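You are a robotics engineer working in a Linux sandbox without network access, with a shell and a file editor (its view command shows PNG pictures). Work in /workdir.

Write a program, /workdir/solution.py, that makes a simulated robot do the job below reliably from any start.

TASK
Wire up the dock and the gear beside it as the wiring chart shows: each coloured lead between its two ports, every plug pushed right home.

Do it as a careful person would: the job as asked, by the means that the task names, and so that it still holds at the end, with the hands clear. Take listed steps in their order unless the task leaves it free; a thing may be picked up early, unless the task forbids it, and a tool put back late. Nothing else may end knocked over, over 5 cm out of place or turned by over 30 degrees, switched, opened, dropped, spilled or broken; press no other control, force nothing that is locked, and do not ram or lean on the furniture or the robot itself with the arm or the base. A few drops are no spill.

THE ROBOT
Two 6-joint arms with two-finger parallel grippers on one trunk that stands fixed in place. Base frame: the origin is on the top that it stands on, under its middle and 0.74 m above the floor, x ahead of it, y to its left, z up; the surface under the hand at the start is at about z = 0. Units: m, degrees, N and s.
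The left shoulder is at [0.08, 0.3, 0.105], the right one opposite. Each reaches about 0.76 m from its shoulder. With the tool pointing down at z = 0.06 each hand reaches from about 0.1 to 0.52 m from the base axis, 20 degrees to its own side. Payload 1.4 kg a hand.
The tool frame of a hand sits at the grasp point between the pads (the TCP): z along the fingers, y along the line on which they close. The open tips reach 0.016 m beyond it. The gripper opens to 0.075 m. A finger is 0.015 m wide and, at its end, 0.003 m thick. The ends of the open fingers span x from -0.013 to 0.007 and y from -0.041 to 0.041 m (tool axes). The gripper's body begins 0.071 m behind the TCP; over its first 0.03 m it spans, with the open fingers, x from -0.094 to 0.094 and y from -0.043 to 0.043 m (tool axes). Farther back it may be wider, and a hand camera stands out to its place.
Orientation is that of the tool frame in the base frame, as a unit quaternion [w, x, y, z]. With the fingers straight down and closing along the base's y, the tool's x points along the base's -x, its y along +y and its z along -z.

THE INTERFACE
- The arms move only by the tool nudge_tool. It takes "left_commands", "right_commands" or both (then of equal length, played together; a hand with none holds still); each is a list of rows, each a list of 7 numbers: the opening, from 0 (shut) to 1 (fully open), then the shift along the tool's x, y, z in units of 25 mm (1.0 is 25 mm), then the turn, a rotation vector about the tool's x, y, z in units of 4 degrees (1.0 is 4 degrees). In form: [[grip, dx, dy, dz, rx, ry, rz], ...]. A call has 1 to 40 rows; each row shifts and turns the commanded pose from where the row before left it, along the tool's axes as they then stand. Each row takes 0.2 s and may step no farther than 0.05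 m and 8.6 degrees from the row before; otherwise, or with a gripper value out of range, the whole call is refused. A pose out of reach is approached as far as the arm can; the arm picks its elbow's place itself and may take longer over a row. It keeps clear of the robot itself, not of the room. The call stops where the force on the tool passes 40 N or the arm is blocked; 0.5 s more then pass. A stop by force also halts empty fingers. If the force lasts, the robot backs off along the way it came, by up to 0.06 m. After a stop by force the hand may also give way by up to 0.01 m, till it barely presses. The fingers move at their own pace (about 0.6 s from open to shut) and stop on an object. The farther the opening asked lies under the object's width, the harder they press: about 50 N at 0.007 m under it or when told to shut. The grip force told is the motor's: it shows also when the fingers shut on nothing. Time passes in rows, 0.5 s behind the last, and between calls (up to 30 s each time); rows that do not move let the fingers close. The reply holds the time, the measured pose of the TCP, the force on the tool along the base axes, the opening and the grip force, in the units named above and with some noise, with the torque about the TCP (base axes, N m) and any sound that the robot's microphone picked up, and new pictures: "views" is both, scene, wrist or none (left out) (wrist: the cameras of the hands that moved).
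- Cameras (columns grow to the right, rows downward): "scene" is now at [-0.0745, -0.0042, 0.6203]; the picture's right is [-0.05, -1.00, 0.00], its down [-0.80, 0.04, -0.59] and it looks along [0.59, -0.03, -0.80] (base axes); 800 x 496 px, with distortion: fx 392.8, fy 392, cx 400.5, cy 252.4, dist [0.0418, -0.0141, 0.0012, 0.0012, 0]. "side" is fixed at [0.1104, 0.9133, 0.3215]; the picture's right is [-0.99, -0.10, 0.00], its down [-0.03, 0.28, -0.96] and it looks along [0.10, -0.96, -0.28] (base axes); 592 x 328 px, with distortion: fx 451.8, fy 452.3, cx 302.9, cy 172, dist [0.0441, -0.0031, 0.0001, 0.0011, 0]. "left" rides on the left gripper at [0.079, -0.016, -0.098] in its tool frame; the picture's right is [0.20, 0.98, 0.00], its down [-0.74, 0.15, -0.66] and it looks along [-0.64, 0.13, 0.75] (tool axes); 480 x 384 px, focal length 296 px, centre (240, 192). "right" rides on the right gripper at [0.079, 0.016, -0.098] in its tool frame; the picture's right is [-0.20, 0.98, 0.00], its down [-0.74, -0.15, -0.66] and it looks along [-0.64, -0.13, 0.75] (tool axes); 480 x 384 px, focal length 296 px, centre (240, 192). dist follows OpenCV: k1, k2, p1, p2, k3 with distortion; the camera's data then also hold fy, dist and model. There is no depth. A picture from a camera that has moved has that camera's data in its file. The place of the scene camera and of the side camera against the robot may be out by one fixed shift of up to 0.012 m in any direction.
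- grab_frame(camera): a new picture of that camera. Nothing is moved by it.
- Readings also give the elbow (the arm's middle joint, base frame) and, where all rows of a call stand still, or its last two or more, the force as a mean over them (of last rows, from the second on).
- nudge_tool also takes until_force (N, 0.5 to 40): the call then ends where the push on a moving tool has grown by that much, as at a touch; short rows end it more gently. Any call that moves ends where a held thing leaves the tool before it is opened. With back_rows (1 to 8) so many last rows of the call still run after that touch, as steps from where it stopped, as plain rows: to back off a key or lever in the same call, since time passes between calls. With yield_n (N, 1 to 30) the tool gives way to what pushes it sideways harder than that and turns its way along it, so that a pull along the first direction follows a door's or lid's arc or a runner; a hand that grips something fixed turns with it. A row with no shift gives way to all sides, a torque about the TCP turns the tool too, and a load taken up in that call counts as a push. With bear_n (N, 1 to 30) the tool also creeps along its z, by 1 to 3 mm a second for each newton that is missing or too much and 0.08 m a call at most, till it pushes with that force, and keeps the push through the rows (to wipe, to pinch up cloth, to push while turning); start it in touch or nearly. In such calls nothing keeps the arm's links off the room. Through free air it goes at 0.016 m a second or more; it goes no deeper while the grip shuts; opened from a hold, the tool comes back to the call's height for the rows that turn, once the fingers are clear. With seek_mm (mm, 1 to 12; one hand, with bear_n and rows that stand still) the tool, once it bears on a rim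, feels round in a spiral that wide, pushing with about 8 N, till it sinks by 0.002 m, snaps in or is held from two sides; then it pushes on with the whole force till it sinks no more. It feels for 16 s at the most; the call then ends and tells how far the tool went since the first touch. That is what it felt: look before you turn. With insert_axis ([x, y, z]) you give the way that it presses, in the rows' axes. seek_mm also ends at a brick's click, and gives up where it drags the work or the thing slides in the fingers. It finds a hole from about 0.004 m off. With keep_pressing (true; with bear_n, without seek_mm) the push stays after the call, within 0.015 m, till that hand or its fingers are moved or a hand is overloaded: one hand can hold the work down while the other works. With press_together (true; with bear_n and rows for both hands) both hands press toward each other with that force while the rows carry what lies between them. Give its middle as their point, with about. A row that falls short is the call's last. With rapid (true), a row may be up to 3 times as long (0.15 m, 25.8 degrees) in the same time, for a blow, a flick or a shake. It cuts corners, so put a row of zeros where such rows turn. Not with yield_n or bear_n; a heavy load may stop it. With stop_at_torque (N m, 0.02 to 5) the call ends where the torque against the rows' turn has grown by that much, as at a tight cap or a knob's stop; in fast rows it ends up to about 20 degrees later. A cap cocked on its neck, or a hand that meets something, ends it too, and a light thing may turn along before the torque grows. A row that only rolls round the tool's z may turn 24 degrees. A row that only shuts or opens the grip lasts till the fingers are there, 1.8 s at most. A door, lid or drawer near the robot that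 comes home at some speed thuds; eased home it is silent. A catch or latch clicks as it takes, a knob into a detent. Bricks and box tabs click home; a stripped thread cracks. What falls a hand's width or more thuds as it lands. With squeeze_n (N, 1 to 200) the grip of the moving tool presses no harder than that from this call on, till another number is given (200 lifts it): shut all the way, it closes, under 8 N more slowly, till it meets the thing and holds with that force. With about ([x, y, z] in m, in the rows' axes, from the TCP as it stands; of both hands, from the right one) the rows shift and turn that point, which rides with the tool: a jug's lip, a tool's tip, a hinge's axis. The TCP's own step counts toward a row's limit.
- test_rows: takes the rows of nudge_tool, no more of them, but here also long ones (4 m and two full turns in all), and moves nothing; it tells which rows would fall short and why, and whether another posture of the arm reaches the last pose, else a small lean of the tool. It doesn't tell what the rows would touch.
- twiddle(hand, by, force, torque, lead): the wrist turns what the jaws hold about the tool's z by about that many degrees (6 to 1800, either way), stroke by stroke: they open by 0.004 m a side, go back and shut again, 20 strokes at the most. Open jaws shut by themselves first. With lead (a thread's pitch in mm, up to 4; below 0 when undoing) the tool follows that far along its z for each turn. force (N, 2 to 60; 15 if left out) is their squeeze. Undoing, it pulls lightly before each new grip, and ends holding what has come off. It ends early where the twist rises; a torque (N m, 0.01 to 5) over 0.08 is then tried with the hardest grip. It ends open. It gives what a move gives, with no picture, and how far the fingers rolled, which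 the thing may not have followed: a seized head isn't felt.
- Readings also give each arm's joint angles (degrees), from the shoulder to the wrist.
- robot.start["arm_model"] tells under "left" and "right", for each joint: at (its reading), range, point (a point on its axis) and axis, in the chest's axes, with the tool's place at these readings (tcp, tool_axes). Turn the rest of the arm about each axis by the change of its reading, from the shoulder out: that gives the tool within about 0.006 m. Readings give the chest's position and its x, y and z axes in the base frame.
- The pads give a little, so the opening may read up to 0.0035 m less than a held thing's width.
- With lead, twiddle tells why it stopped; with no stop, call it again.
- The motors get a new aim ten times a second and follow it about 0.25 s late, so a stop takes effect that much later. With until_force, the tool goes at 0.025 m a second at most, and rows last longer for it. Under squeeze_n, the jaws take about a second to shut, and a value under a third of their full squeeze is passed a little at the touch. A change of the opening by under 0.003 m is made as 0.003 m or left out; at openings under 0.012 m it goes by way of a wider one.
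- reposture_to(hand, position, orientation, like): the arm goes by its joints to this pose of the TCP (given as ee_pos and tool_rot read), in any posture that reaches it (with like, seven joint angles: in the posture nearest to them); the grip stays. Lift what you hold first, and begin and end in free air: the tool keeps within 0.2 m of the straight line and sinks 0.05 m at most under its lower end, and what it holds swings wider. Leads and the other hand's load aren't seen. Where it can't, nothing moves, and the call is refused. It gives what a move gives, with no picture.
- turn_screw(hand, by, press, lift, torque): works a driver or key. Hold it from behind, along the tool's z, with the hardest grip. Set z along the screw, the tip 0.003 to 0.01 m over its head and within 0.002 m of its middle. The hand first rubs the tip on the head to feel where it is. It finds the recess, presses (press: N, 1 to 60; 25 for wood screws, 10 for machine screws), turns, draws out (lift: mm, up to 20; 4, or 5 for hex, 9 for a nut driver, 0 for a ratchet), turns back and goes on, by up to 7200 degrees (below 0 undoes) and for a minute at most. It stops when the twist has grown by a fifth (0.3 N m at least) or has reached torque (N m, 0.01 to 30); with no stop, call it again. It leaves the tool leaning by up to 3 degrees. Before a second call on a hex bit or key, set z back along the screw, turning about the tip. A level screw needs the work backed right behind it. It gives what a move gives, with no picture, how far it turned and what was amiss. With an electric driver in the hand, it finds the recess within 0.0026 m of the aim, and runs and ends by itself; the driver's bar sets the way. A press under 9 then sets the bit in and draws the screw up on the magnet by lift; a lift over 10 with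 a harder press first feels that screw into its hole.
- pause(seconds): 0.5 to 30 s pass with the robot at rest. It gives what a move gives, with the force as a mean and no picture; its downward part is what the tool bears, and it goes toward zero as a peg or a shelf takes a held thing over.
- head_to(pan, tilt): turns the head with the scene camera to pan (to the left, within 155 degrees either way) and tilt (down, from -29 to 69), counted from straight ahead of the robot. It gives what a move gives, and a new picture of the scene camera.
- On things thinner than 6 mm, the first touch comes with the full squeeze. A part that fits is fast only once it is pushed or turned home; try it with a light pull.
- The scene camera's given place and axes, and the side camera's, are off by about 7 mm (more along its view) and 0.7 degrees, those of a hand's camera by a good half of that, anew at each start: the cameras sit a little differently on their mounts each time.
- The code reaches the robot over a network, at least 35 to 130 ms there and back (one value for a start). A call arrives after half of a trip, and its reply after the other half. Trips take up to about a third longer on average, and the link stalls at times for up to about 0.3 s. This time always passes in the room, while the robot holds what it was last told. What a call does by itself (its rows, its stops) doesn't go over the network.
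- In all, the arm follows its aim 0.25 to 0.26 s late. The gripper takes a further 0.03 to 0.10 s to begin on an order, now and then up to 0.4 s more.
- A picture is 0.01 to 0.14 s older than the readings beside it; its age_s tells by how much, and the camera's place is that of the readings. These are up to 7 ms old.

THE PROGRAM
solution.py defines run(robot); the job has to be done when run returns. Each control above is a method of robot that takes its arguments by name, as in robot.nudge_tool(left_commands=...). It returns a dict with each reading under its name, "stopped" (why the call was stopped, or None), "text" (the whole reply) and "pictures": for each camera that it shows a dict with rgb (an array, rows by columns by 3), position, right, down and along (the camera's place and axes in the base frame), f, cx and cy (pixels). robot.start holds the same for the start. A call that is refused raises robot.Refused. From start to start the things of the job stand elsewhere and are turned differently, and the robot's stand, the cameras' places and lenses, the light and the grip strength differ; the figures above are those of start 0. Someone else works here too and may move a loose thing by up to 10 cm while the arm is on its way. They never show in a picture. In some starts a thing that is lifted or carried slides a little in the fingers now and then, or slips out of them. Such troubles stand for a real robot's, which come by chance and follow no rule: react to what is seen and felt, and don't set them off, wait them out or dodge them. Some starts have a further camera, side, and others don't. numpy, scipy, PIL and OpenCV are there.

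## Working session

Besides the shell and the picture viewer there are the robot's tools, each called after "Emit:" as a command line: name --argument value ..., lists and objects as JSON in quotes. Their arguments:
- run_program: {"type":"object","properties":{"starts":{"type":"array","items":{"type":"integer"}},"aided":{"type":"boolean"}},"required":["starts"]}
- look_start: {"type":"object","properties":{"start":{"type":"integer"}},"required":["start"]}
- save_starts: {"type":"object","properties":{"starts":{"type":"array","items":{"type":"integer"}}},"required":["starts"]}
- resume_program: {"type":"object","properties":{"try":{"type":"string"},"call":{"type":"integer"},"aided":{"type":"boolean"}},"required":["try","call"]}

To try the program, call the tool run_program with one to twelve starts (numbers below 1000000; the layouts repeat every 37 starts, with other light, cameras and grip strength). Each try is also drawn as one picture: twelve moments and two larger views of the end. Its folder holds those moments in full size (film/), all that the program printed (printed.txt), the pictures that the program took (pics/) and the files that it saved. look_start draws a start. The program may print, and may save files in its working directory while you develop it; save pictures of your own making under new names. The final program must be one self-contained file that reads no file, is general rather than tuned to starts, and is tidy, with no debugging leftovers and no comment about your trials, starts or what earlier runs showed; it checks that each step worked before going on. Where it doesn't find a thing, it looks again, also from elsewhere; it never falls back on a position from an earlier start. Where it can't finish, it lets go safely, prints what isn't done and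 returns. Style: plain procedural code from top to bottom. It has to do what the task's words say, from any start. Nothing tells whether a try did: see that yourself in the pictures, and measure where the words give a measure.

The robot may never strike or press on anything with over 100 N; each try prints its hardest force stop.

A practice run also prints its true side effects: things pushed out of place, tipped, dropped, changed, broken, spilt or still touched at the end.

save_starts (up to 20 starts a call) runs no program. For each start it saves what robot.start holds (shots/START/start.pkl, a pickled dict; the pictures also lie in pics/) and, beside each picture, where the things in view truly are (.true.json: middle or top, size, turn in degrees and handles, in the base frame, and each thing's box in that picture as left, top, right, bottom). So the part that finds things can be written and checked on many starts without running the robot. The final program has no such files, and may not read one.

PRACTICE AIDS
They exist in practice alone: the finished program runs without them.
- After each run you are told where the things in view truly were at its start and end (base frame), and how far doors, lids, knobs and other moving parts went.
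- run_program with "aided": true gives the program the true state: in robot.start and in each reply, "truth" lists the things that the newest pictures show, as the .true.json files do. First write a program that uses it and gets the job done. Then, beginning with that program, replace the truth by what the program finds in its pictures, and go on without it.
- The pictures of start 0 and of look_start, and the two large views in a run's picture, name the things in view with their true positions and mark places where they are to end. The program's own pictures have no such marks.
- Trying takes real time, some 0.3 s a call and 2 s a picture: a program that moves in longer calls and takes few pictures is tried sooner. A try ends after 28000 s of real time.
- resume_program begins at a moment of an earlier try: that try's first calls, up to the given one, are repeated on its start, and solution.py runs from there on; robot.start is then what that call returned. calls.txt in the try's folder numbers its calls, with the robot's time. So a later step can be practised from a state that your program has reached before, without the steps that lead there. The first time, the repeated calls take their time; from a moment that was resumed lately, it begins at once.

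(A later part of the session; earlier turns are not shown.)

View /workdir/v/a.png

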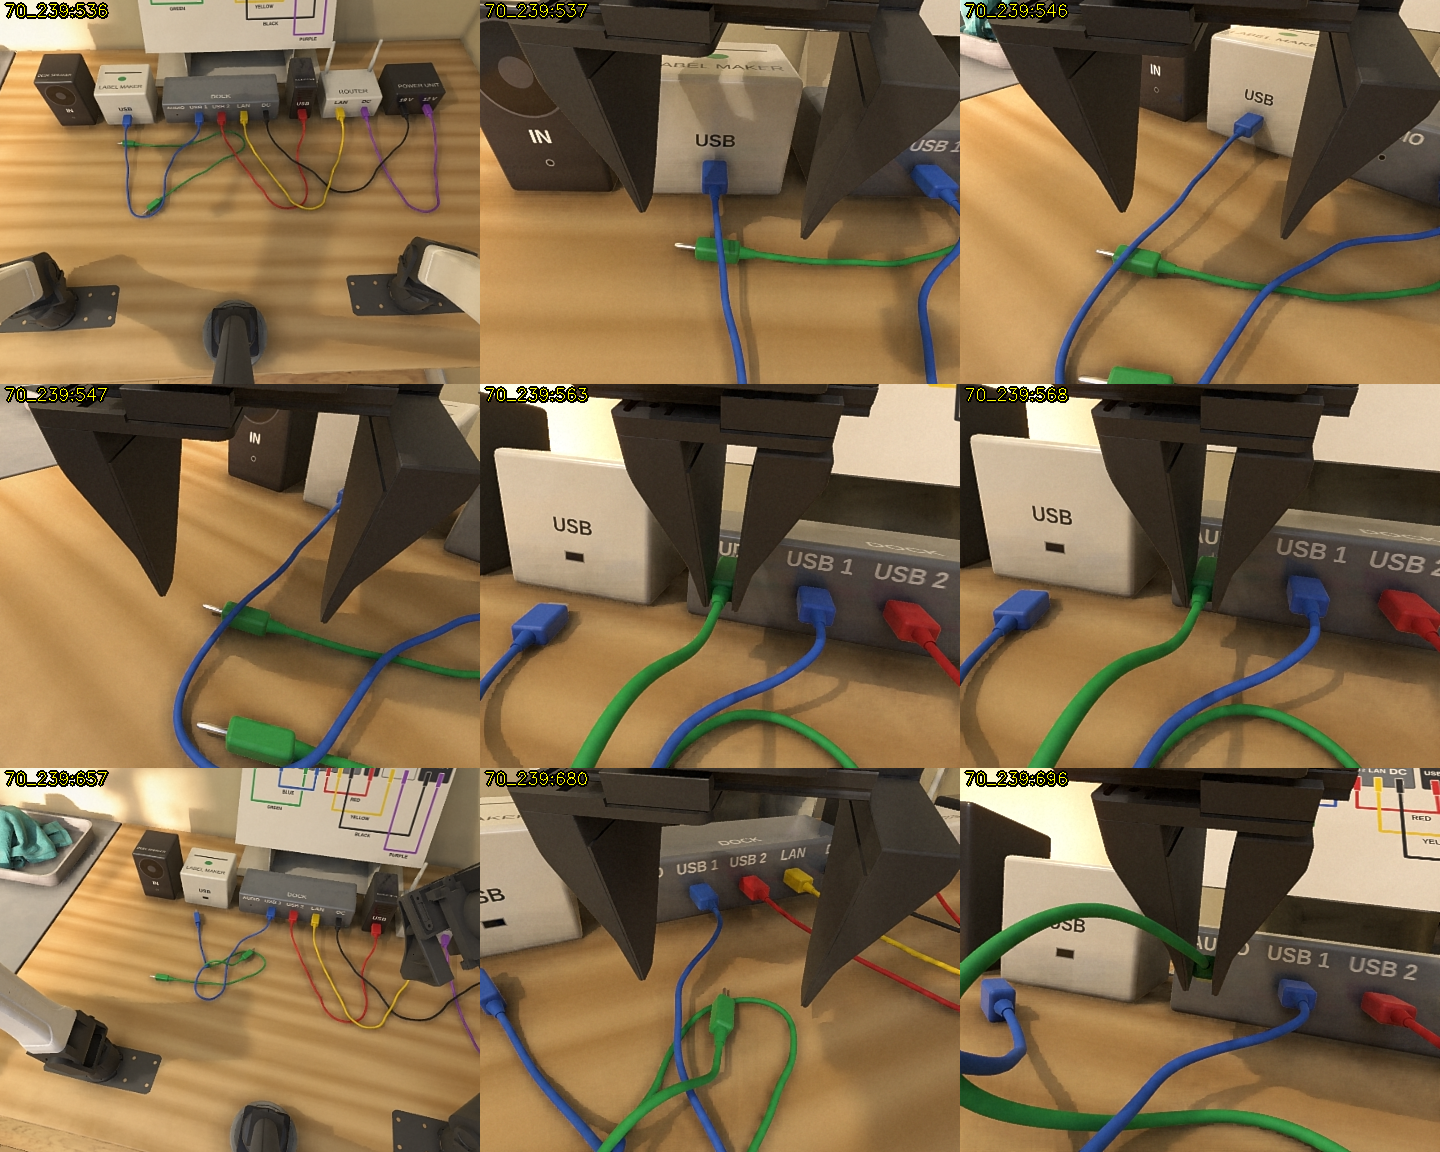

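Emit:
run_program --starts '[246,247,248,249,250,251,252,253,254,255,256,257]'

```text
start 246: the program ran to its end; ended at 794 s after 541 calls; force stops 1, the hardest at 40 N; side effects: none; picture: runs/071_start246/film.png
truly, at the start (base frame, m): green lead middle [0.332, 0.325, 0.003]; green plug middle [0.389, 0.463, 0.006], turned -32.0 degrees; green plug middle [0.429, 0.428, 0.006], turned -32.0 degrees; blue lead middle [0.191, 0.322, 0.003]; blue plug middle [0.235, 0.462, 0.006], turned -27.0 degrees; blue plug middle [0.278, 0.431, 0.006], turned -27.0 degrees; red lead middle [0.37, 0.032, 0.003]; red plug middle [0.351, 0.178, 0.006], turned -3.0 degrees; red plug middle [0.403, 0.167, 0.006], turned -3.0 degrees; yellow lead middle [0.274, -0.037, 0.003]; yellow plug middle [0.242, 0.108, 0.007], turned 2.0 degrees; yellow plug middle [0.294, 0.103, 0.007], turned 2.0 degrees; black lead middle [0.187, -0.235, 0.003]; black plug middle [0.145, -0.095, 0.007], turned 7.0 degrees; black plug middle [0.197, -0.097, 0.007], turned 7.0 degrees; purple lead middle [0.368, -0.33, 0.003]
truly, at the end (base frame, m): green lead middle [0.326, 0.326, 0.013]; green plug middle [0.458, 0.445, 0.03], turned -90.0 degrees; green plug middle [0.458, 0.215, 0.03], turned -90.0 degrees; blue lead middle [0.32, 0.238, 0.012]; blue plug middle [0.455, 0.325, 0.03], turned -90.0 degrees; blue plug middle [0.455, 0.165, 0.03], turned -90.0 degrees; red lead middle [0.342, 0.008, 0.013]; red plug middle [0.455, 0.115, 0.03], turned -90.0 degrees; red plug middle [0.455, -0.067, 0.03], turned -90.0 degrees; yellow lead middle [0.331, -0.059, 0.013]; yellow plug middle [0.458, 0.065, 0.03], turned -90.0 degrees; yellow plug middle [0.458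, -0.152, 0.03], turned -90.0 degrees; black lead middle [0.34, -0.144, 0.013]; black plug middle [0.456, 0.015, 0.029], turned -90.0 degrees; black plug middle [0.456, -0.296, 0.03], turned -90.0 degrees; purple lead middle [0.319, -0.285, 0.012]

start 247: the program ran to its end; ended at 749 s after 572 calls; force stops 0; side effects: none; picture: runs/071_start247/film.png
truly, at the start (base frame, m): green lead middle [0.41, 0.316, 0.003]; green plug middle [0.346, 0.451, 0.006], turned 16.0 degrees; green plug middle [0.398, 0.457, 0.006], turned 16.0 degrees; blue lead middle [0.201, 0.291, 0.003]; blue plug middle [0.219, 0.429, 0.006], turned 4.0 degrees; red lead middle [0.325, -0.1, 0.003]; red plug middle [0.328, 0.046, 0.006], turned -11.0 degrees; red plug middle [0.377, 0.028, 0.006], turned -11.0 degrees; yellow lead middle [0.193, -0.037, 0.003]; yellow plug middle [0.188, 0.112, 0.007], turned -10.0 degrees; yellow plug middle [0.238, 0.095, 0.007], turned -9.0 degrees; black lead middle [0.172, -0.18, 0.004]; black plug middle [0.142, -0.033, 0.007], turned -7.0 degrees; black plug middle [0.192, -0.049, 0.007], turned 12.0 degrees; purple lead middle [0.405, -0.319, 0.003]; purple plug middle [0.358, -0.185, 0.007], turned 18.0 degrees
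truly, at the end (base frame, m): green lead middle [0.393, 0.313, 0.013]; green plug middle [0.458, 0.445, 0.03], turned -90.0 degrees; green plug middle [0.458, 0.215, 0.03], turned -90.0 degrees; blue lead middle [0.326, 0.226, 0.011]; blue plug middle [0.455, 0.325, 0.03], turned -90.0 degrees; blue plug middle [0.455, 0.165, 0.03], turned -90.0 degrees; red lead middle [0.323, 0.011, 0.012]; red plug middle [0.455, 0.115, 0.03], turned -89.0 degrees; red plug middle [0.455, -0.067, 0.03], turned -90.0 degrees; yellow lead middle [0.325, -0.049, 0.015]; yellow plug middle [0.458, 0.065, 0.03], turned -90.0 degrees; yellow plug middle [0.458, -0.152, 0.03], turned -90.0 degrees; black lead middle [0.339, -0.142, 0.015]; black plug middle [0.456, 0.015, 0.03], turned -90.0 degrees; black plug middle [0.456, -0.296, 0.03], turned -91.0 degrees; purple lead middle [0.319, -0.275, 0.011]

start 248: the program ran to its end; ended at 1189 s after 943 calls; force stops 0; side effects: none; picture: runs/071_start248/film.png
truly, at the start (base frame, m): green lead middle [0.328, 0.042, 0.005]; green plug middle [0.374, 0.185, 0.006], turned -29.0 degrees; green plug middle [0.418, 0.151, 0.006], turned -25.0 degrees; blue lead middle [0.32, 0.109, 0.003]; blue plug middle [0.272, 0.248, 0.006], turned 6.0 degrees; blue plug middle [0.324, 0.246, 0.006], turned 5.0 degrees; red lead middle [0.434, -0.288, 0.003]; red plug middle [0.38, -0.165, 0.006], turned 31.0 degrees; red plug middle [0.428, -0.144, 0.006], turned 31.0 degrees; yellow lead middle [0.245, -0.32, 0.003]; yellow plug middle [0.242, -0.171, 0.007], turned -9.0 degrees; yellow plug middle [0.292, -0.186, 0.007], turned -9.0 degrees; black lead middle [0.112, -0.468, 0.003]; black plug middle [0.147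, -0.325, 0.007], turned -24.0 degrees; black plug middle [0.191, -0.353, 0.007], turned -24.0 degrees; purple lead middle [0.321, -0.589, 0.003]
truly, at the end (base frame, m): green lead middle [0.341, 0.01, 0.013]; green plug middle [0.458, -0.085, 0.03], turned 90.0 degrees; green plug middle [0.458, 0.145, 0.03], turned 91.0 degrees; blue lead middle [0.369, -0.041, 0.019]; blue plug middle [0.455, 0.025, 0.03], turned 90.0 degrees; blue plug middle [0.455, -0.135, 0.03], turned -90.0 degrees; red lead middle [0.357, -0.33, 0.018]; red plug middle [0.455, -0.185, 0.03], turned -90.0 degrees; red plug middle [0.455, -0.367, 0.03], turned -90.0 degrees; yellow lead middle [0.339, -0.332, 0.018]; yellow plug middle [0.458, -0.235, 0.03], turned -90.0 degrees; yellow plug middle [0.458, -0.452, 0.03], turned -90.0 degrees; black lead middle [0.339, -0.441, 0.016]; black plug middle [0.456, -0.285, 0.03], turned -90.0 degrees; black plug middle [0.456, -0.596, 0.03], turned -90.0 degrees; purple lead middle [0.319, -0.58, 0.012]

start 249: the program ran to its end; ended at 931 s after 716 calls; force stops 0; side effects: none; picture: runs/071_start249/film.png
truly, at the start (base frame, m): green lead middle [0.399, 0.123, 0.003]; green plug middle [0.332, 0.256, 0.006], turned 17.0 degrees; green plug middle [0.385, 0.264, 0.006], turned 17.0 degrees; blue lead middle [0.169, 0.108, 0.003]; blue plug middle [0.154, 0.254, 0.006], turned -4.0 degrees; blue plug middle [0.205, 0.242, 0.006], turned -4.0 degrees; red lead middle [0.431, -0.189, 0.024]; red plug middle [0.358, -0.073, 0.006], turned 30.0 degrees; red plug middle [0.407, -0.054, 0.006], turned 30.0 degrees; yellow lead middle [0.288, -0.104, 0.003]; yellow plug middle [0.238, 0.036, 0.007],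 turned 9.0 degrees; yellow plug middle [0.291, 0.037, 0.007], turned 9.0 degrees; black lead middle [0.391, -0.291, 0.003]; black plug middle [0.361, -0.147, 0.007], turned 2.0 degrees; black plug middle [0.413, -0.154, 0.007], turned 2.0 degrees; purple lead middle [0.433, -0.407, 0.003]
truly, at the end (base frame, m): green lead middle [0.326, 0.229, 0.012]; green plug middle [0.458, 0.345, 0.03], turned -89.0 degrees; green plug middle [0.458, 0.115, 0.03], turned -90.0 degrees; blue lead middle [0.32, 0.138, 0.014]; blue plug middle [0.455, 0.225, 0.03], turned -90.0 degrees; blue plug middle [0.455, 0.065, 0.03], turned -90.0 degrees; red lead middle [0.322, -0.08, 0.011]; red plug middle [0.455, 0.015, 0.03], turned -90.0 degrees; red plug middle [0.455, -0.167, 0.03], turned -90.0 degrees; yellow lead middle [0.36, -0.165, 0.017]; yellow plug middle [0.457, -0.252, 0.03], turned -90.0 degrees; yellow plug middle [0.457, -0.035, 0.03], turned -90.0 degrees; black lead middle [0.34, -0.245, 0.013]; black plug middle [0.456, -0.085, 0.03], turned -90.0 degrees; black plug middle [0.456, -0.396, 0.03], turned -90.0 degrees; purple lead middle [0.32, -0.378, 0.011]

start 250: the program ran to its end; ended at 1011 s after 673 calls; force stops 0; side effects: none; picture: runs/071_start250/film.png
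truly, at the start (base frame, m): green lead middle [0.385, 0.393, 0.003]; green plug middle [0.362, 0.54, 0.006], turned -1.0 degrees; green plug middle [0.414, 0.532, 0.006], turned -1.0 degrees; blue lead middle [0.234, 0.351, 0.003]; blue plug middle [0.156, 0.475, 0.006], turned 22.0 degrees; blue plug middle [0.207, 0.488, 0.006], turned 22.0 degrees; red lead middle [0.349, 0.092, 0.003]; red plug middle [0.36, 0.205, 0.006], turned -1.0 degrees; red plug middle [0.412, 0.196, 0.006], turned -1.0 degrees; yellow lead middle [0.228, 0.052, 0.003]; yellow plug middle [0.252, 0.199, 0.007], turned -19.0 degrees; yellow plug middle [0.298, 0.174, 0.007], turned -19.0 degrees; black lead middle [0.354, -0.07, 0.003]; black plug middle [0.361, 0.077, 0.007], turned -12.0 degrees; black plug middle [0.41, 0.058, 0.007], turned -14.0 degrees; purple lead middle [0.441, -0.183, 0.003]
truly, at the end (base frame, m): green lead middle [0.326, 0.426, 0.012]; green plug middle [0.458, 0.545, 0.03], turned -90.0 degrees; green plug middle [0.458, 0.315, 0.03], turned -90.0 degrees; blue lead middle [0.32, 0.338, 0.013]; blue plug middle [0.455, 0.425, 0.03], turned -90.0 degrees; blue plug middle [0.455, 0.265, 0.03], turned -90.0 degrees; red lead middle [0.34, 0.13, 0.014]; red plug middle [0.455, 0.215, 0.03], turned -90.0 degrees; red plug middle [0.455, 0.033, 0.03], turned -89.0 degrees; yellow lead middle [0.324, 0.052, 0.014]; yellow plug middle [0.457, 0.165, 0.03], turned -90.0 degrees; yellow plug middle [0.457, -0.052, 0.03], turned -90.0 degrees; black lead middle [0.357, -0.042, 0.015]; black plug middle [0.456, 0.115, 0.03], turned -89.0 degrees; black plug middle [0.456, -0.196, 0.03], turned -90.0 degrees; purple lead middle [0.321, -0.162, 0.011]

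start 251: the program ran to its end; ended at 791 s after 589 calls; force stops 0; side effects: none; picture: runs/071_start251/film.png
truly, at the start (base frame, m): green lead middle [0.401, 0.544, 0.004]; green plug middle [0.435, 0.588, 0.006], turned 33.0 degrees; green plug middle [0.479, 0.632, 0.006], turned 40.0 degrees; blue lead middle [0.281, 0.347, 0.003]; blue plug middle [0.17, 0.443, 0.006], turned 39.0 degrees; blue plug middle [0.215, 0.47, 0.006], turned 39.0 degrees; red lead middle [0.3, 0.097, 0.004]; red plug middle [0.337, 0.238, 0.006], turned -23.0 degrees; red plug middle [0.382, 0.211, 0.006], turned -23.0 degrees; yellow lead middle [0.271, 0.055, 0.005]; yellow plug middle [0.199, 0.177, 0.007], turned 9.0 degrees; yellow plug middle [0.254, 0.201, 0.007], turned 15.0 degrees; black lead middle [0.212, -0.173, 0.003]; black plug middle [0.241, -0.029, 0.007], turned -21.0 degrees; black plug middle [0.285, -0.055, 0.007], turned -20.0 degrees; purple lead middle [0.3, -0.201, 0.003]
truly, at the end (base frame, m): green lead middle [0.391, 0.457, 0.021]; green plug middle [0.458, 0.545, 0.03], turned -90.0 degrees; green plug middle [0.458, 0.315, 0.03], turned -90.0 degrees; blue lead middle [0.32, 0.338, 0.012]; blue plug middle [0.455, 0.425, 0.03], turned -90.0 degrees; blue plug middle [0.456, 0.265, 0.03], turned -90.0 degrees; red lead middle [0.323, 0.121, 0.013]; red plug middle [0.455, 0.215, 0.03], turned -90.0 degrees; red plug middle [0.455, 0.033, 0.03], turned -90.0 degrees; yellow lead middle [0.326, 0.051, 0.013]; yellow plug middle [0.457, 0.165, 0.03], turned -89.0 degrees; yellow plug middle [0.457, -0.052, 0.03], turned -90.0 degrees; black lead middle [0.34, -0.042, 0.013]; black plug middle [0.456, 0.115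, 0.03], turned -90.0 degrees; black plug middle [0.456, -0.196, 0.03], turned -90.0 degrees; purple lead middle [0.319, -0.176, 0.012]

start 252: the program ran to its end; ended at 821 s after 619 calls; force stops 0; side effects: none; picture: runs/071_start252/film.png
truly, at the start (base frame, m): green lead middle [0.36, 0.164, 0.003]; green plug middle [0.396, 0.309, 0.006], turned -24.0 degrees; green plug middle [0.44, 0.281, 0.006], turned -24.0 degrees; blue lead middle [0.109, -0.011, 0.003]; blue plug middle [0.111, 0.136, 0.006], turned -11.0 degrees; blue plug middle [0.161, 0.119, 0.006], turned -11.0 degrees; red lead middle [0.395, -0.153, 0.003]; red plug middle [0.332, -0.021, 0.006], turned 16.0 degrees; red plug middle [0.384, -0.015, 0.006], turned 16.0 degrees; yellow lead middle [0.308, -0.2, 0.003]; yellow plug middle [0.224, -0.077, 0.007], turned 24.0 degrees; yellow plug middle [0.275, -0.063, 0.007], turned 24.0 degrees; black lead middle [0.219, -0.369, 0.003]; black plug middle [0.197, -0.224, 0.007], turned -1.0 degrees; black plug middle [0.249, -0.233, 0.007], turned -1.0 degrees; purple lead middle [0.338, -0.513, 0.003]
truly, at the end (base frame, m): green lead middle [0.326, 0.126, 0.014]; green plug middle [0.458, 0.245, 0.03], turned -90.0 degrees; green plug middle [0.458, 0.015, 0.03], turned -90.0 degrees; blue lead middle [0.32, 0.038, 0.012]; blue plug middle [0.455, 0.125, 0.03], turned -90.0 degrees; blue plug middle [0.455, -0.035, 0.03], turned -90.0 degrees; red lead middle [0.391, -0.199, 0.013]; red plug middle [0.455, -0.085, 0.03], turned -89.0 degrees; red plug middle [0.455, -0.267, 0.03], turned -90.0 degrees; yellow lead middle [0.332, -0.261, 0.013]; yellow plug middle [0.457, -0.135, 0.03], turned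 -90.0 degrees; yellow plug middle [0.457, -0.352, 0.03], turned -90.0 degrees; black lead middle [0.34, -0.344, 0.013]; black plug middle [0.456, -0.185, 0.03], turned -89.0 degrees; black plug middle [0.456, -0.496, 0.03], turned -90.0 degrees; purple lead middle [0.319, -0.486, 0.012]

start 253: the program ran to its end; ended at 710 s after 535 calls; force stops 0; side effects: none; picture: runs/071_start253/film.png
truly, at the start (base frame, m): green lead middle [0.422, 0.354, 0.003]; green plug middle [0.424, 0.503, 0.006], turned -10.0 degrees; green plug middle [0.473, 0.486, 0.006], turned -10.0 degrees; blue lead middle [0.22, 0.352, 0.003]; blue plug middle [0.257, 0.494, 0.006], turned -25.0 degrees; blue plug middle [0.301, 0.465, 0.006], turned -25.0 degrees; red lead middle [0.309, -0.018, 0.003]; red plug middle [0.362, 0.119, 0.006], turned -31.0 degrees; red plug middle [0.402, 0.085, 0.006], turned -31.0 degrees; yellow lead middle [0.203, -0.041, 0.003]; yellow plug middle [0.216, 0.108, 0.007], turned -15.0 degrees; yellow plug middle [0.264, 0.087, 0.007], turned -15.0 degrees; black lead middle [0.193, -0.325, 0.003]; black plug middle [0.166, -0.181, 0.007], turned 1.0 degrees; black plug middle [0.218, -0.188, 0.007], turned 1.0 degrees; purple lead middle [0.339, -0.377, 0.003]
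truly, at the end (base frame, m): green lead middle [0.386, 0.25, 0.014]; green plug middle [0.458, 0.395, 0.03], turned -90.0 degrees; green plug middle [0.458, 0.165, 0.03], turned -90.0 degrees; blue lead middle [0.324, 0.177, 0.014]; blue plug middle [0.455, 0.275, 0.03], turned -90.0 degrees; blue plug middle [0.455, 0.115, 0.03], turned -90.0 degrees; red lead middle [0.322, -0.032, 0.013]; red plug middle [0.456, 0.065, 0.03], turned -90.0 degrees; red plug middle [0.455, -0.117, 0.03], turned -90.0 degrees; yellow lead middle [0.325, -0.098, 0.013]; yellow plug middle [0.458, 0.015, 0.03], turned -90.0 degrees; yellow plug middle [0.458, -0.202, 0.03], turned -90.0 degrees; black lead middle [0.34, -0.195, 0.013]; black plug middle [0.456, -0.035, 0.03], turned -90.0 degrees; black plug middle [0.456, -0.346, 0.03], turned -90.0 degrees; purple lead middle [0.319, -0.334, 0.012]

start 254: the program ran to its end; ended at 777 s after 548 calls; force stops 0; side effects: none; picture: runs/071_start254/film.png
truly, at the start (base frame, m): green lead middle [0.289, 0.469, 0.003]; green plug middle [0.336, 0.614, 0.006], turned -37.0 degrees; green plug middle [0.372, 0.576, 0.006], turned -37.0 degrees; blue lead middle [0.205, 0.312, 0.003]; blue plug middle [0.164, 0.453, 0.006], turned 6.0 degrees; blue plug middle [0.217, 0.451, 0.006], turned 6.0 degrees; red lead middle [0.359, 0.121, 0.003]; red plug middle [0.383, 0.265, 0.006], turned -16.0 degrees; red plug middle [0.429, 0.241, 0.006], turned -15.0 degrees; yellow lead middle [0.343, 0.138, 0.005]; yellow plug middle [0.254, 0.261, 0.007], turned 20.0 degrees; yellow plug middle [0.317, 0.274, 0.007], turned 31.0 degrees; black lead middle [0.143, -0.092, 0.003]; black plug middle [0.129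, 0.054, 0.007], turned -4.0 degrees; black plug middle [0.18, 0.042, 0.007], turned -4.0 degrees; purple lead middle [0.363, -0.202, 0.003]
truly, at the end (base frame, m): green lead middle [0.327, 0.418, 0.014]; green plug middle [0.458, 0.545, 0.03], turned -90.0 degrees; green plug middle [0.458, 0.315, 0.03], turned -90.0 degrees; blue lead middle [0.32, 0.338, 0.012]; blue plug middle [0.455, 0.425, 0.03], turned -90.0 degrees; blue plug middle [0.455, 0.265, 0.03], turned -90.0 degrees; red lead middle [0.36, 0.068, 0.014]; red plug middle [0.455, 0.215, 0.03], turned -90.0 degrees; red plug middle [0.455, 0.033, 0.03], turned -90.0 degrees; yellow lead middle [0.351, 0.058, 0.015]; yellow plug middle [0.458, 0.165, 0.03], turned -90.0 degrees; yellow plug middle [0.457, -0.052, 0.03], turned -90.0 degrees; black lead middle [0.343, -0.049, 0.014]; black plug middle [0.456, 0.115, 0.03], turned -90.0 degrees; black plug middle [0.456, -0.196, 0.03], turned -90.0 degrees; purple lead middle [0.319, -0.183, 0.012]

start 255: the program ran to its end; ended at 1006 s after 890 calls; force stops 0; side effects: none; picture: runs/071_start255/film.png
truly, at the start (base frame, m): green lead middle [0.419, 0.115, 0.003]; green plug middle [0.429, 0.245, 0.006], turned 10.0 degrees; green plug middle [0.482, 0.246, 0.006], turned 10.0 degrees; blue lead middle [0.246, -0.088, 0.003]; blue plug middle [0.22, 0.057, 0.006], turned 0.0 degrees; blue plug middle [0.272, 0.049, 0.006], turned 0.0 degrees; red lead middle [0.377, -0.386, 0.003]; red plug middle [0.386, -0.24, 0.006], turned -14.0 degrees; red plug middle [0.435, -0.26, 0.006], turned -14.0 degrees; yellow lead middle [0.229, -0.361, 0.003]; yellow plug middle [0.209, -0.211, 0.007], turned -27.0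 degrees; yellow plug middle [0.252, -0.242, 0.007], turned -27.0 degrees; black lead middle [0.116, -0.47, 0.003]; black plug middle [0.158, -0.329, 0.007], turned -26.0 degrees; black plug middle [0.201, -0.359, 0.007], turned -26.0 degrees; purple lead middle [0.44, -0.65, 0.003]
truly, at the end (base frame, m): green lead middle [0.342, 0.04, 0.017]; green plug middle [0.458, 0.145, 0.03], turned -90.0 degrees; green plug middle [0.458, -0.085, 0.03], turned -90.0 degrees; blue lead middle [0.32, -0.062, 0.013]; blue plug middle [0.455, 0.025, 0.03], turned -90.0 degrees; blue plug middle [0.455, -0.135, 0.03], turned -90.0 degrees; red lead middle [0.322, -0.284, 0.011]; red plug middle [0.455, -0.185, 0.03], turned -90.0 degrees; red plug middle [0.455, -0.367, 0.03], turned -90.0 degrees; yellow lead middle [0.331, -0.369, 0.014]; yellow plug middle [0.457, -0.235, 0.03], turned -90.0 degrees; yellow plug middle [0.457, -0.452, 0.03], turned -90.0 degrees; black lead middle [0.34, -0.442, 0.014]; black plug middle [0.456, -0.285, 0.03], turned -90.0 degrees; black plug middle [0.456, -0.596, 0.03], turned -90.0 degrees; purple lead middle [0.321, -0.561, 0.012]

start 256: the program ran to its end; ended at 1492 s after 1302 calls; force stops 0; side effects: none; picture: runs/071_start256/film.png
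truly, at the start (base frame, m): green lead middle [0.376, 0.283, 0.003]; green plug middle [0.401, 0.43, 0.006], turned -21.0 degrees; green plug middle [0.449, 0.406, 0.006], turned -18.0 degrees; blue lead middle [0.373, 0.324, 0.005]; blue plug middle [0.289, 0.444, 0.006], turned 21.0 degrees; blue plug middle [0.34, 0.459, 0.006], turned 25.0 degrees; red lead middle [0.437, -0.065, 0.003]; red plug middle [0.385, 0.051, 0.006], turned 39.0 degrees; red plug middle [0.431, 0.078, 0.006], turned 39.0 degrees; yellow lead middle [0.309, -0.175, 0.003]; yellow plug middle [0.3, -0.027, 0.007], turned -6.0 degrees; yellow plug middle [0.35, -0.04, 0.007], turned -6.0 degrees; black lead middle [0.421, -0.5, 0.003]; black plug middle [0.365, -0.364, 0.007], turned 12.0 degrees; black plug middle [0.418, -0.361, 0.007], turned 12.0 degrees; purple lead middle [0.437, -0.349, 0.029]
truly, at the end (base frame, m): green lead middle [0.354, 0.197, 0.016]; green plug middle [0.458, 0.345, 0.03], turned -90.0 degrees; green plug middle [0.458, 0.115, 0.03], turned -90.0 degrees; blue lead middle [0.351, 0.2, 0.017]; blue plug middle [0.455, 0.225, 0.03], turned -90.0 degrees; blue plug middle [0.455, 0.065, 0.03], turned -90.0 degrees; red lead middle [0.351, -0.122, 0.019]; red plug middle [0.455, 0.015, 0.03], turned -90.0 degrees; red plug middle [0.455, -0.167, 0.03], turned -90.0 degrees; yellow lead middle [0.331, -0.144, 0.016]; yellow plug middle [0.458, -0.035, 0.03], turned -90.0 degrees; yellow plug middle [0.458, -0.252, 0.03], turned -90.0 degrees; black lead middle [0.34, -0.245, 0.011]; black plug middle [0.456, -0.085, 0.03], turned -89.0 degrees; black plug middle [0.455, -0.396, 0.029], turned -91.0 degrees; purple lead middle [0.419, -0.382, 0.019]

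start 257: the program ran to its end; ended at 901 s after 683 calls; force stops 1, the hardest at 40 N; side effects: none; picture: runs/071_start257/film.png
truly, at the start (base frame, m): green lead middle [0.291, 0.482, 0.003]; green plug middle [0.325, 0.631, 0.006], turned -32.0 degrees; blue lead middle [0.197, 0.44, 0.003]; blue plug middle [0.228, 0.583, 0.006], turned -22.0 degrees; blue plug middle [0.273, 0.556, 0.006], turned -22.0 degrees; red lead middle [0.399, 0.09, 0.003]; red plug middle [0.389, 0.236, 0.006], turned -6.0 degrees; red plug middle [0.44, 0.223, 0.006], turned -6.0 degrees; yellow lead middle [0.148, 0.09, 0.003]; yellow plug middle [0.198, 0.23, 0.007], turned -29.0 degrees; yellow plug middle [0.239, 0.198, 0.007], turned -29.0 degrees; black lead middle [0.092, -0.065, 0.004]; black plug middle [0.128, 0.077, 0.007], turned -25.0 degrees; black plug middle [0.173, 0.049, 0.007], turned -24.0 degrees; purple lead middle [0.385, -0.226, 0.003]; purple plug middle [0.328, -0.091, 0.007], turned 13.0 degrees
truly, at the end (base frame, m): green lead middle [0.327, 0.419, 0.013]; green plug middle [0.458, 0.545, 0.03], turned -90.0 degrees; green plug middle [0.458, 0.315, 0.03], turned -90.0 degrees; blue lead middle [0.32, 0.339, 0.012]; blue plug middle [0.456, 0.425, 0.03], turned -90.0 degrees; blue plug middle [0.455, 0.265, 0.03], turned -90.0 degrees; red lead middle [0.325, 0.117, 0.012]; red plug middle [0.455, 0.215, 0.03], turned -90.0 degrees; red plug middle [0.455, 0.033, 0.03], turned -90.0 degrees; yellow lead middle [0.324, 0.051, 0.014]; yellow plug middle [0.457, 0.165, 0.03], turned -90.0 degrees; yellow plug middle [0.458, -0.052, 0.03], turned -90.0 degrees; black lead middle [0.339, -0.043, 0.013]; black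 plug middle [0.456, 0.115, 0.029], turned -90.0 degrees; black plug middle [0.456, -0.196, 0.03], turned -90.0 degrees; purple lead middle [0.319, -0.187, 0.011]
```

```bash
cd /workdir; grep -H . runs/071_*/printed.txt; grep -E "plug_in left blue|plug_in right blue|heard|push |press_again" runs/071_start248/dbg.txt | cut -c1-170 | tail -22; grep "look_at_port" runs/071_start248/dbg.txt | tail -12 | cut -c1-60 | tr '\n' ';'; echo; ./an 71 | grep -c "" ; ./an 71_256 | cut -c1-250 | head -30
```

```text
354   push False [2.9 2.1 4.1] [3.4 2.3 4.5]
361   push False [ 2.7  3.8 -0.7] [ 3.5  3.8 -0.1]
368   push False [2.6 1.  0.5] [3.5 1.5 1.1]
375   push False [ 2.4  2.6 -1.4] [ 3.4  2.9 -0.8]
382   push False [2.7 2.3 3. ] [3.4 2.8 3.4]
389   push False [ 2.7  2.6 -2.4] [ 3.4  2.7 -2.2]
401   push False [ 2.9  2.  -2.6] [ 3.2  2.3 -2.3]
408   push False [ 2.5  3.5 -0.2] [3.3 4.  0.1]
420   push True [9.5 0.1 2.8] [12.9  0.6  3.3] [16.9  0.9  4.8] [18.8  2.8  5.3] [17.7  2.1  3.1] [14.9  0.4  1.3] [13.8 -0.5  0.8]
453   push True [ 5.3 -3.5  2.8] [ 7.  -3.4  3.3] [10.2 -3.6  4. ] [13.  -3.6  4.6] [17.4 -3.9  5.1] [18.1 -4.3  4.9] [16.3 -3.8  3. ] [13.8 -3.1  1.2] [13.2 -1.9  0.4]
512   push True [4.9 4.2 4.4] [7.7 5.6 4.8] [12.8  6.4  7.5] [16.4  9.1  8.5] [14.5  7.3  7.5] [9.1 4.  6. ] [6.9 2.5 5.4]
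512 plug_in left blue 3 -> True  t 702 
555   push True [4.  2.8 0.7] [6.  2.6 1.3] [7.6 3.1 1.6] [9.7 4.2 2.1] [12.3  4.4  2.8] [14.2  4.8  3.1] [14.8  5.5  2.6] [13.3  4.7  1.2] [ 9.7  2.5 -0.1] [ 9.   2.2 -0
555 plug_in left blue 1 -> True  t 764 
569    >> heard: pop
614   push True [10.8  2.5  4.5] [13.7  3.5  4.4] [18.7  3.9  5.2] [21.6  5.9  5.7] [19.9  4.8  4.5] [15.2  2.3  3.4] [13.6  1.2  3.3]
647   push False [ 9.8 -1.6  1.8] [11.  -1.9  2. ] [11.9 -2.7  2.4] [12.4 -2.9  2.9] [12.9 -3.3  3. ] [13.4 -3.9  3.1] [13.7 -4.2  3.2] [12.7 -3.4  2.1] [ 9.6 -1.8  0.1] 
649 press_again 3 0.0003 False -> None  t 910 
700   push True [ 5.7 -3.2  2. ] [ 7.9 -4.   2.3] [ 9.4 -5.   2.5] [13.9 -5.4  3.4] [15.7 -7.1  3.8] [14.  -5.5  2.5] [10.6 -2.7  1. ] [ 9.4 -1.5  0.7]
700 plug_in right blue 1 -> True  t 996 
734   push True [10.1 -3.8  3.7] [13.1 -4.9  4. ] [18.1 -6.3  4.7] [21.3 -9.2  4.8] [20.  -7.1  3.8] [15.  -3.1  2.3] [13.1 -1.5  2.1]
796   push True [ 4.  -0.5  3. ] [ 6.7 -0.5  3.6] [10.7 -0.8  4.3] [13.   0.2  4.8] [14.1  0.3  5.4] [10.   0.4  1.8]STOP [9.9 0.8 2.5] [9.2 0.5 2. ]
803 look_at_port 0 -> -0.0003  t 1160 ;804 look_at_port 1 -> -0.0010  t 1162 ;807 look_at_port 2 -> 0.0001  t 1170 ;808 look_at_port 3 -> -0.0005  t 1172 ;809 look_at_port 4 -> -0.0001  t 1173 ;810 look_at_port 5 -> -0.0002  t 1175 ;811 look_at_port 6 -> -0.0004  t 1176 ;812 look_at_port 7 -> -0.0002  t 1178 ;813 look_at_port 8 -> -0.0001  t 1180 ;814 look_at_port 9 -> 0.0001  t 1182 ;815 look_at_port 10 -> -0.0002  t 1183 ;816 look_at_port 11 -> -0.0007  t 1185 ;
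56
== 071_start256 plain 7
69 black(-57,-368,96) Lr70c110 t119 stopped in row 2 (right hand):77 R- Lr81(-98,-335,108)c32 t000 t000 DRAG(-98,-335,108) Lr98(-114,-347,114)c90 t116 R120 inr10T@131p1
249 red(-54,68,131) Lr250 t172 LOST259 R168 inr7T@283p1
359 yellow(-175,-40,80) Lr360c0x61x65 DRAG- t149 R150 inr5T@392p1
461 green(-95,59,-148) Ll463c0x94x98 t106 NOSNAP485[32,2,18] inl2F@486p1 stopped in row 1 (left hand):488 Ll498(-89,145,133) t110 PASS(-208,297,93) Ll508(-202,266,127) t110 R110 inl2F@634p16 Ll646(-106,164,16) t111 NOSNAP674[3,1,2] NOSNAP694[3,0,2] N
840 green(-31,83,21) Ll843c0x71x75 t108 R106 NOSNAP877[7,-0,2] anewT inl2T@890p1
896 green(-128,157,-1) Ll897 t107 inl0T@924p1 NOSNAP959[8,-1,-0] anewF PRESS7
```

```bash
cd /workdir; ./mkfinal; cmp solution.py runs/069_start234/solution.py && echo "same as the final build tested before"; grep -nE "open\(|pickle|say\(|truth" solution.py; python3 -m py_compile solution.py && echo ok
```

```text
same as the final build tested before
ok
```

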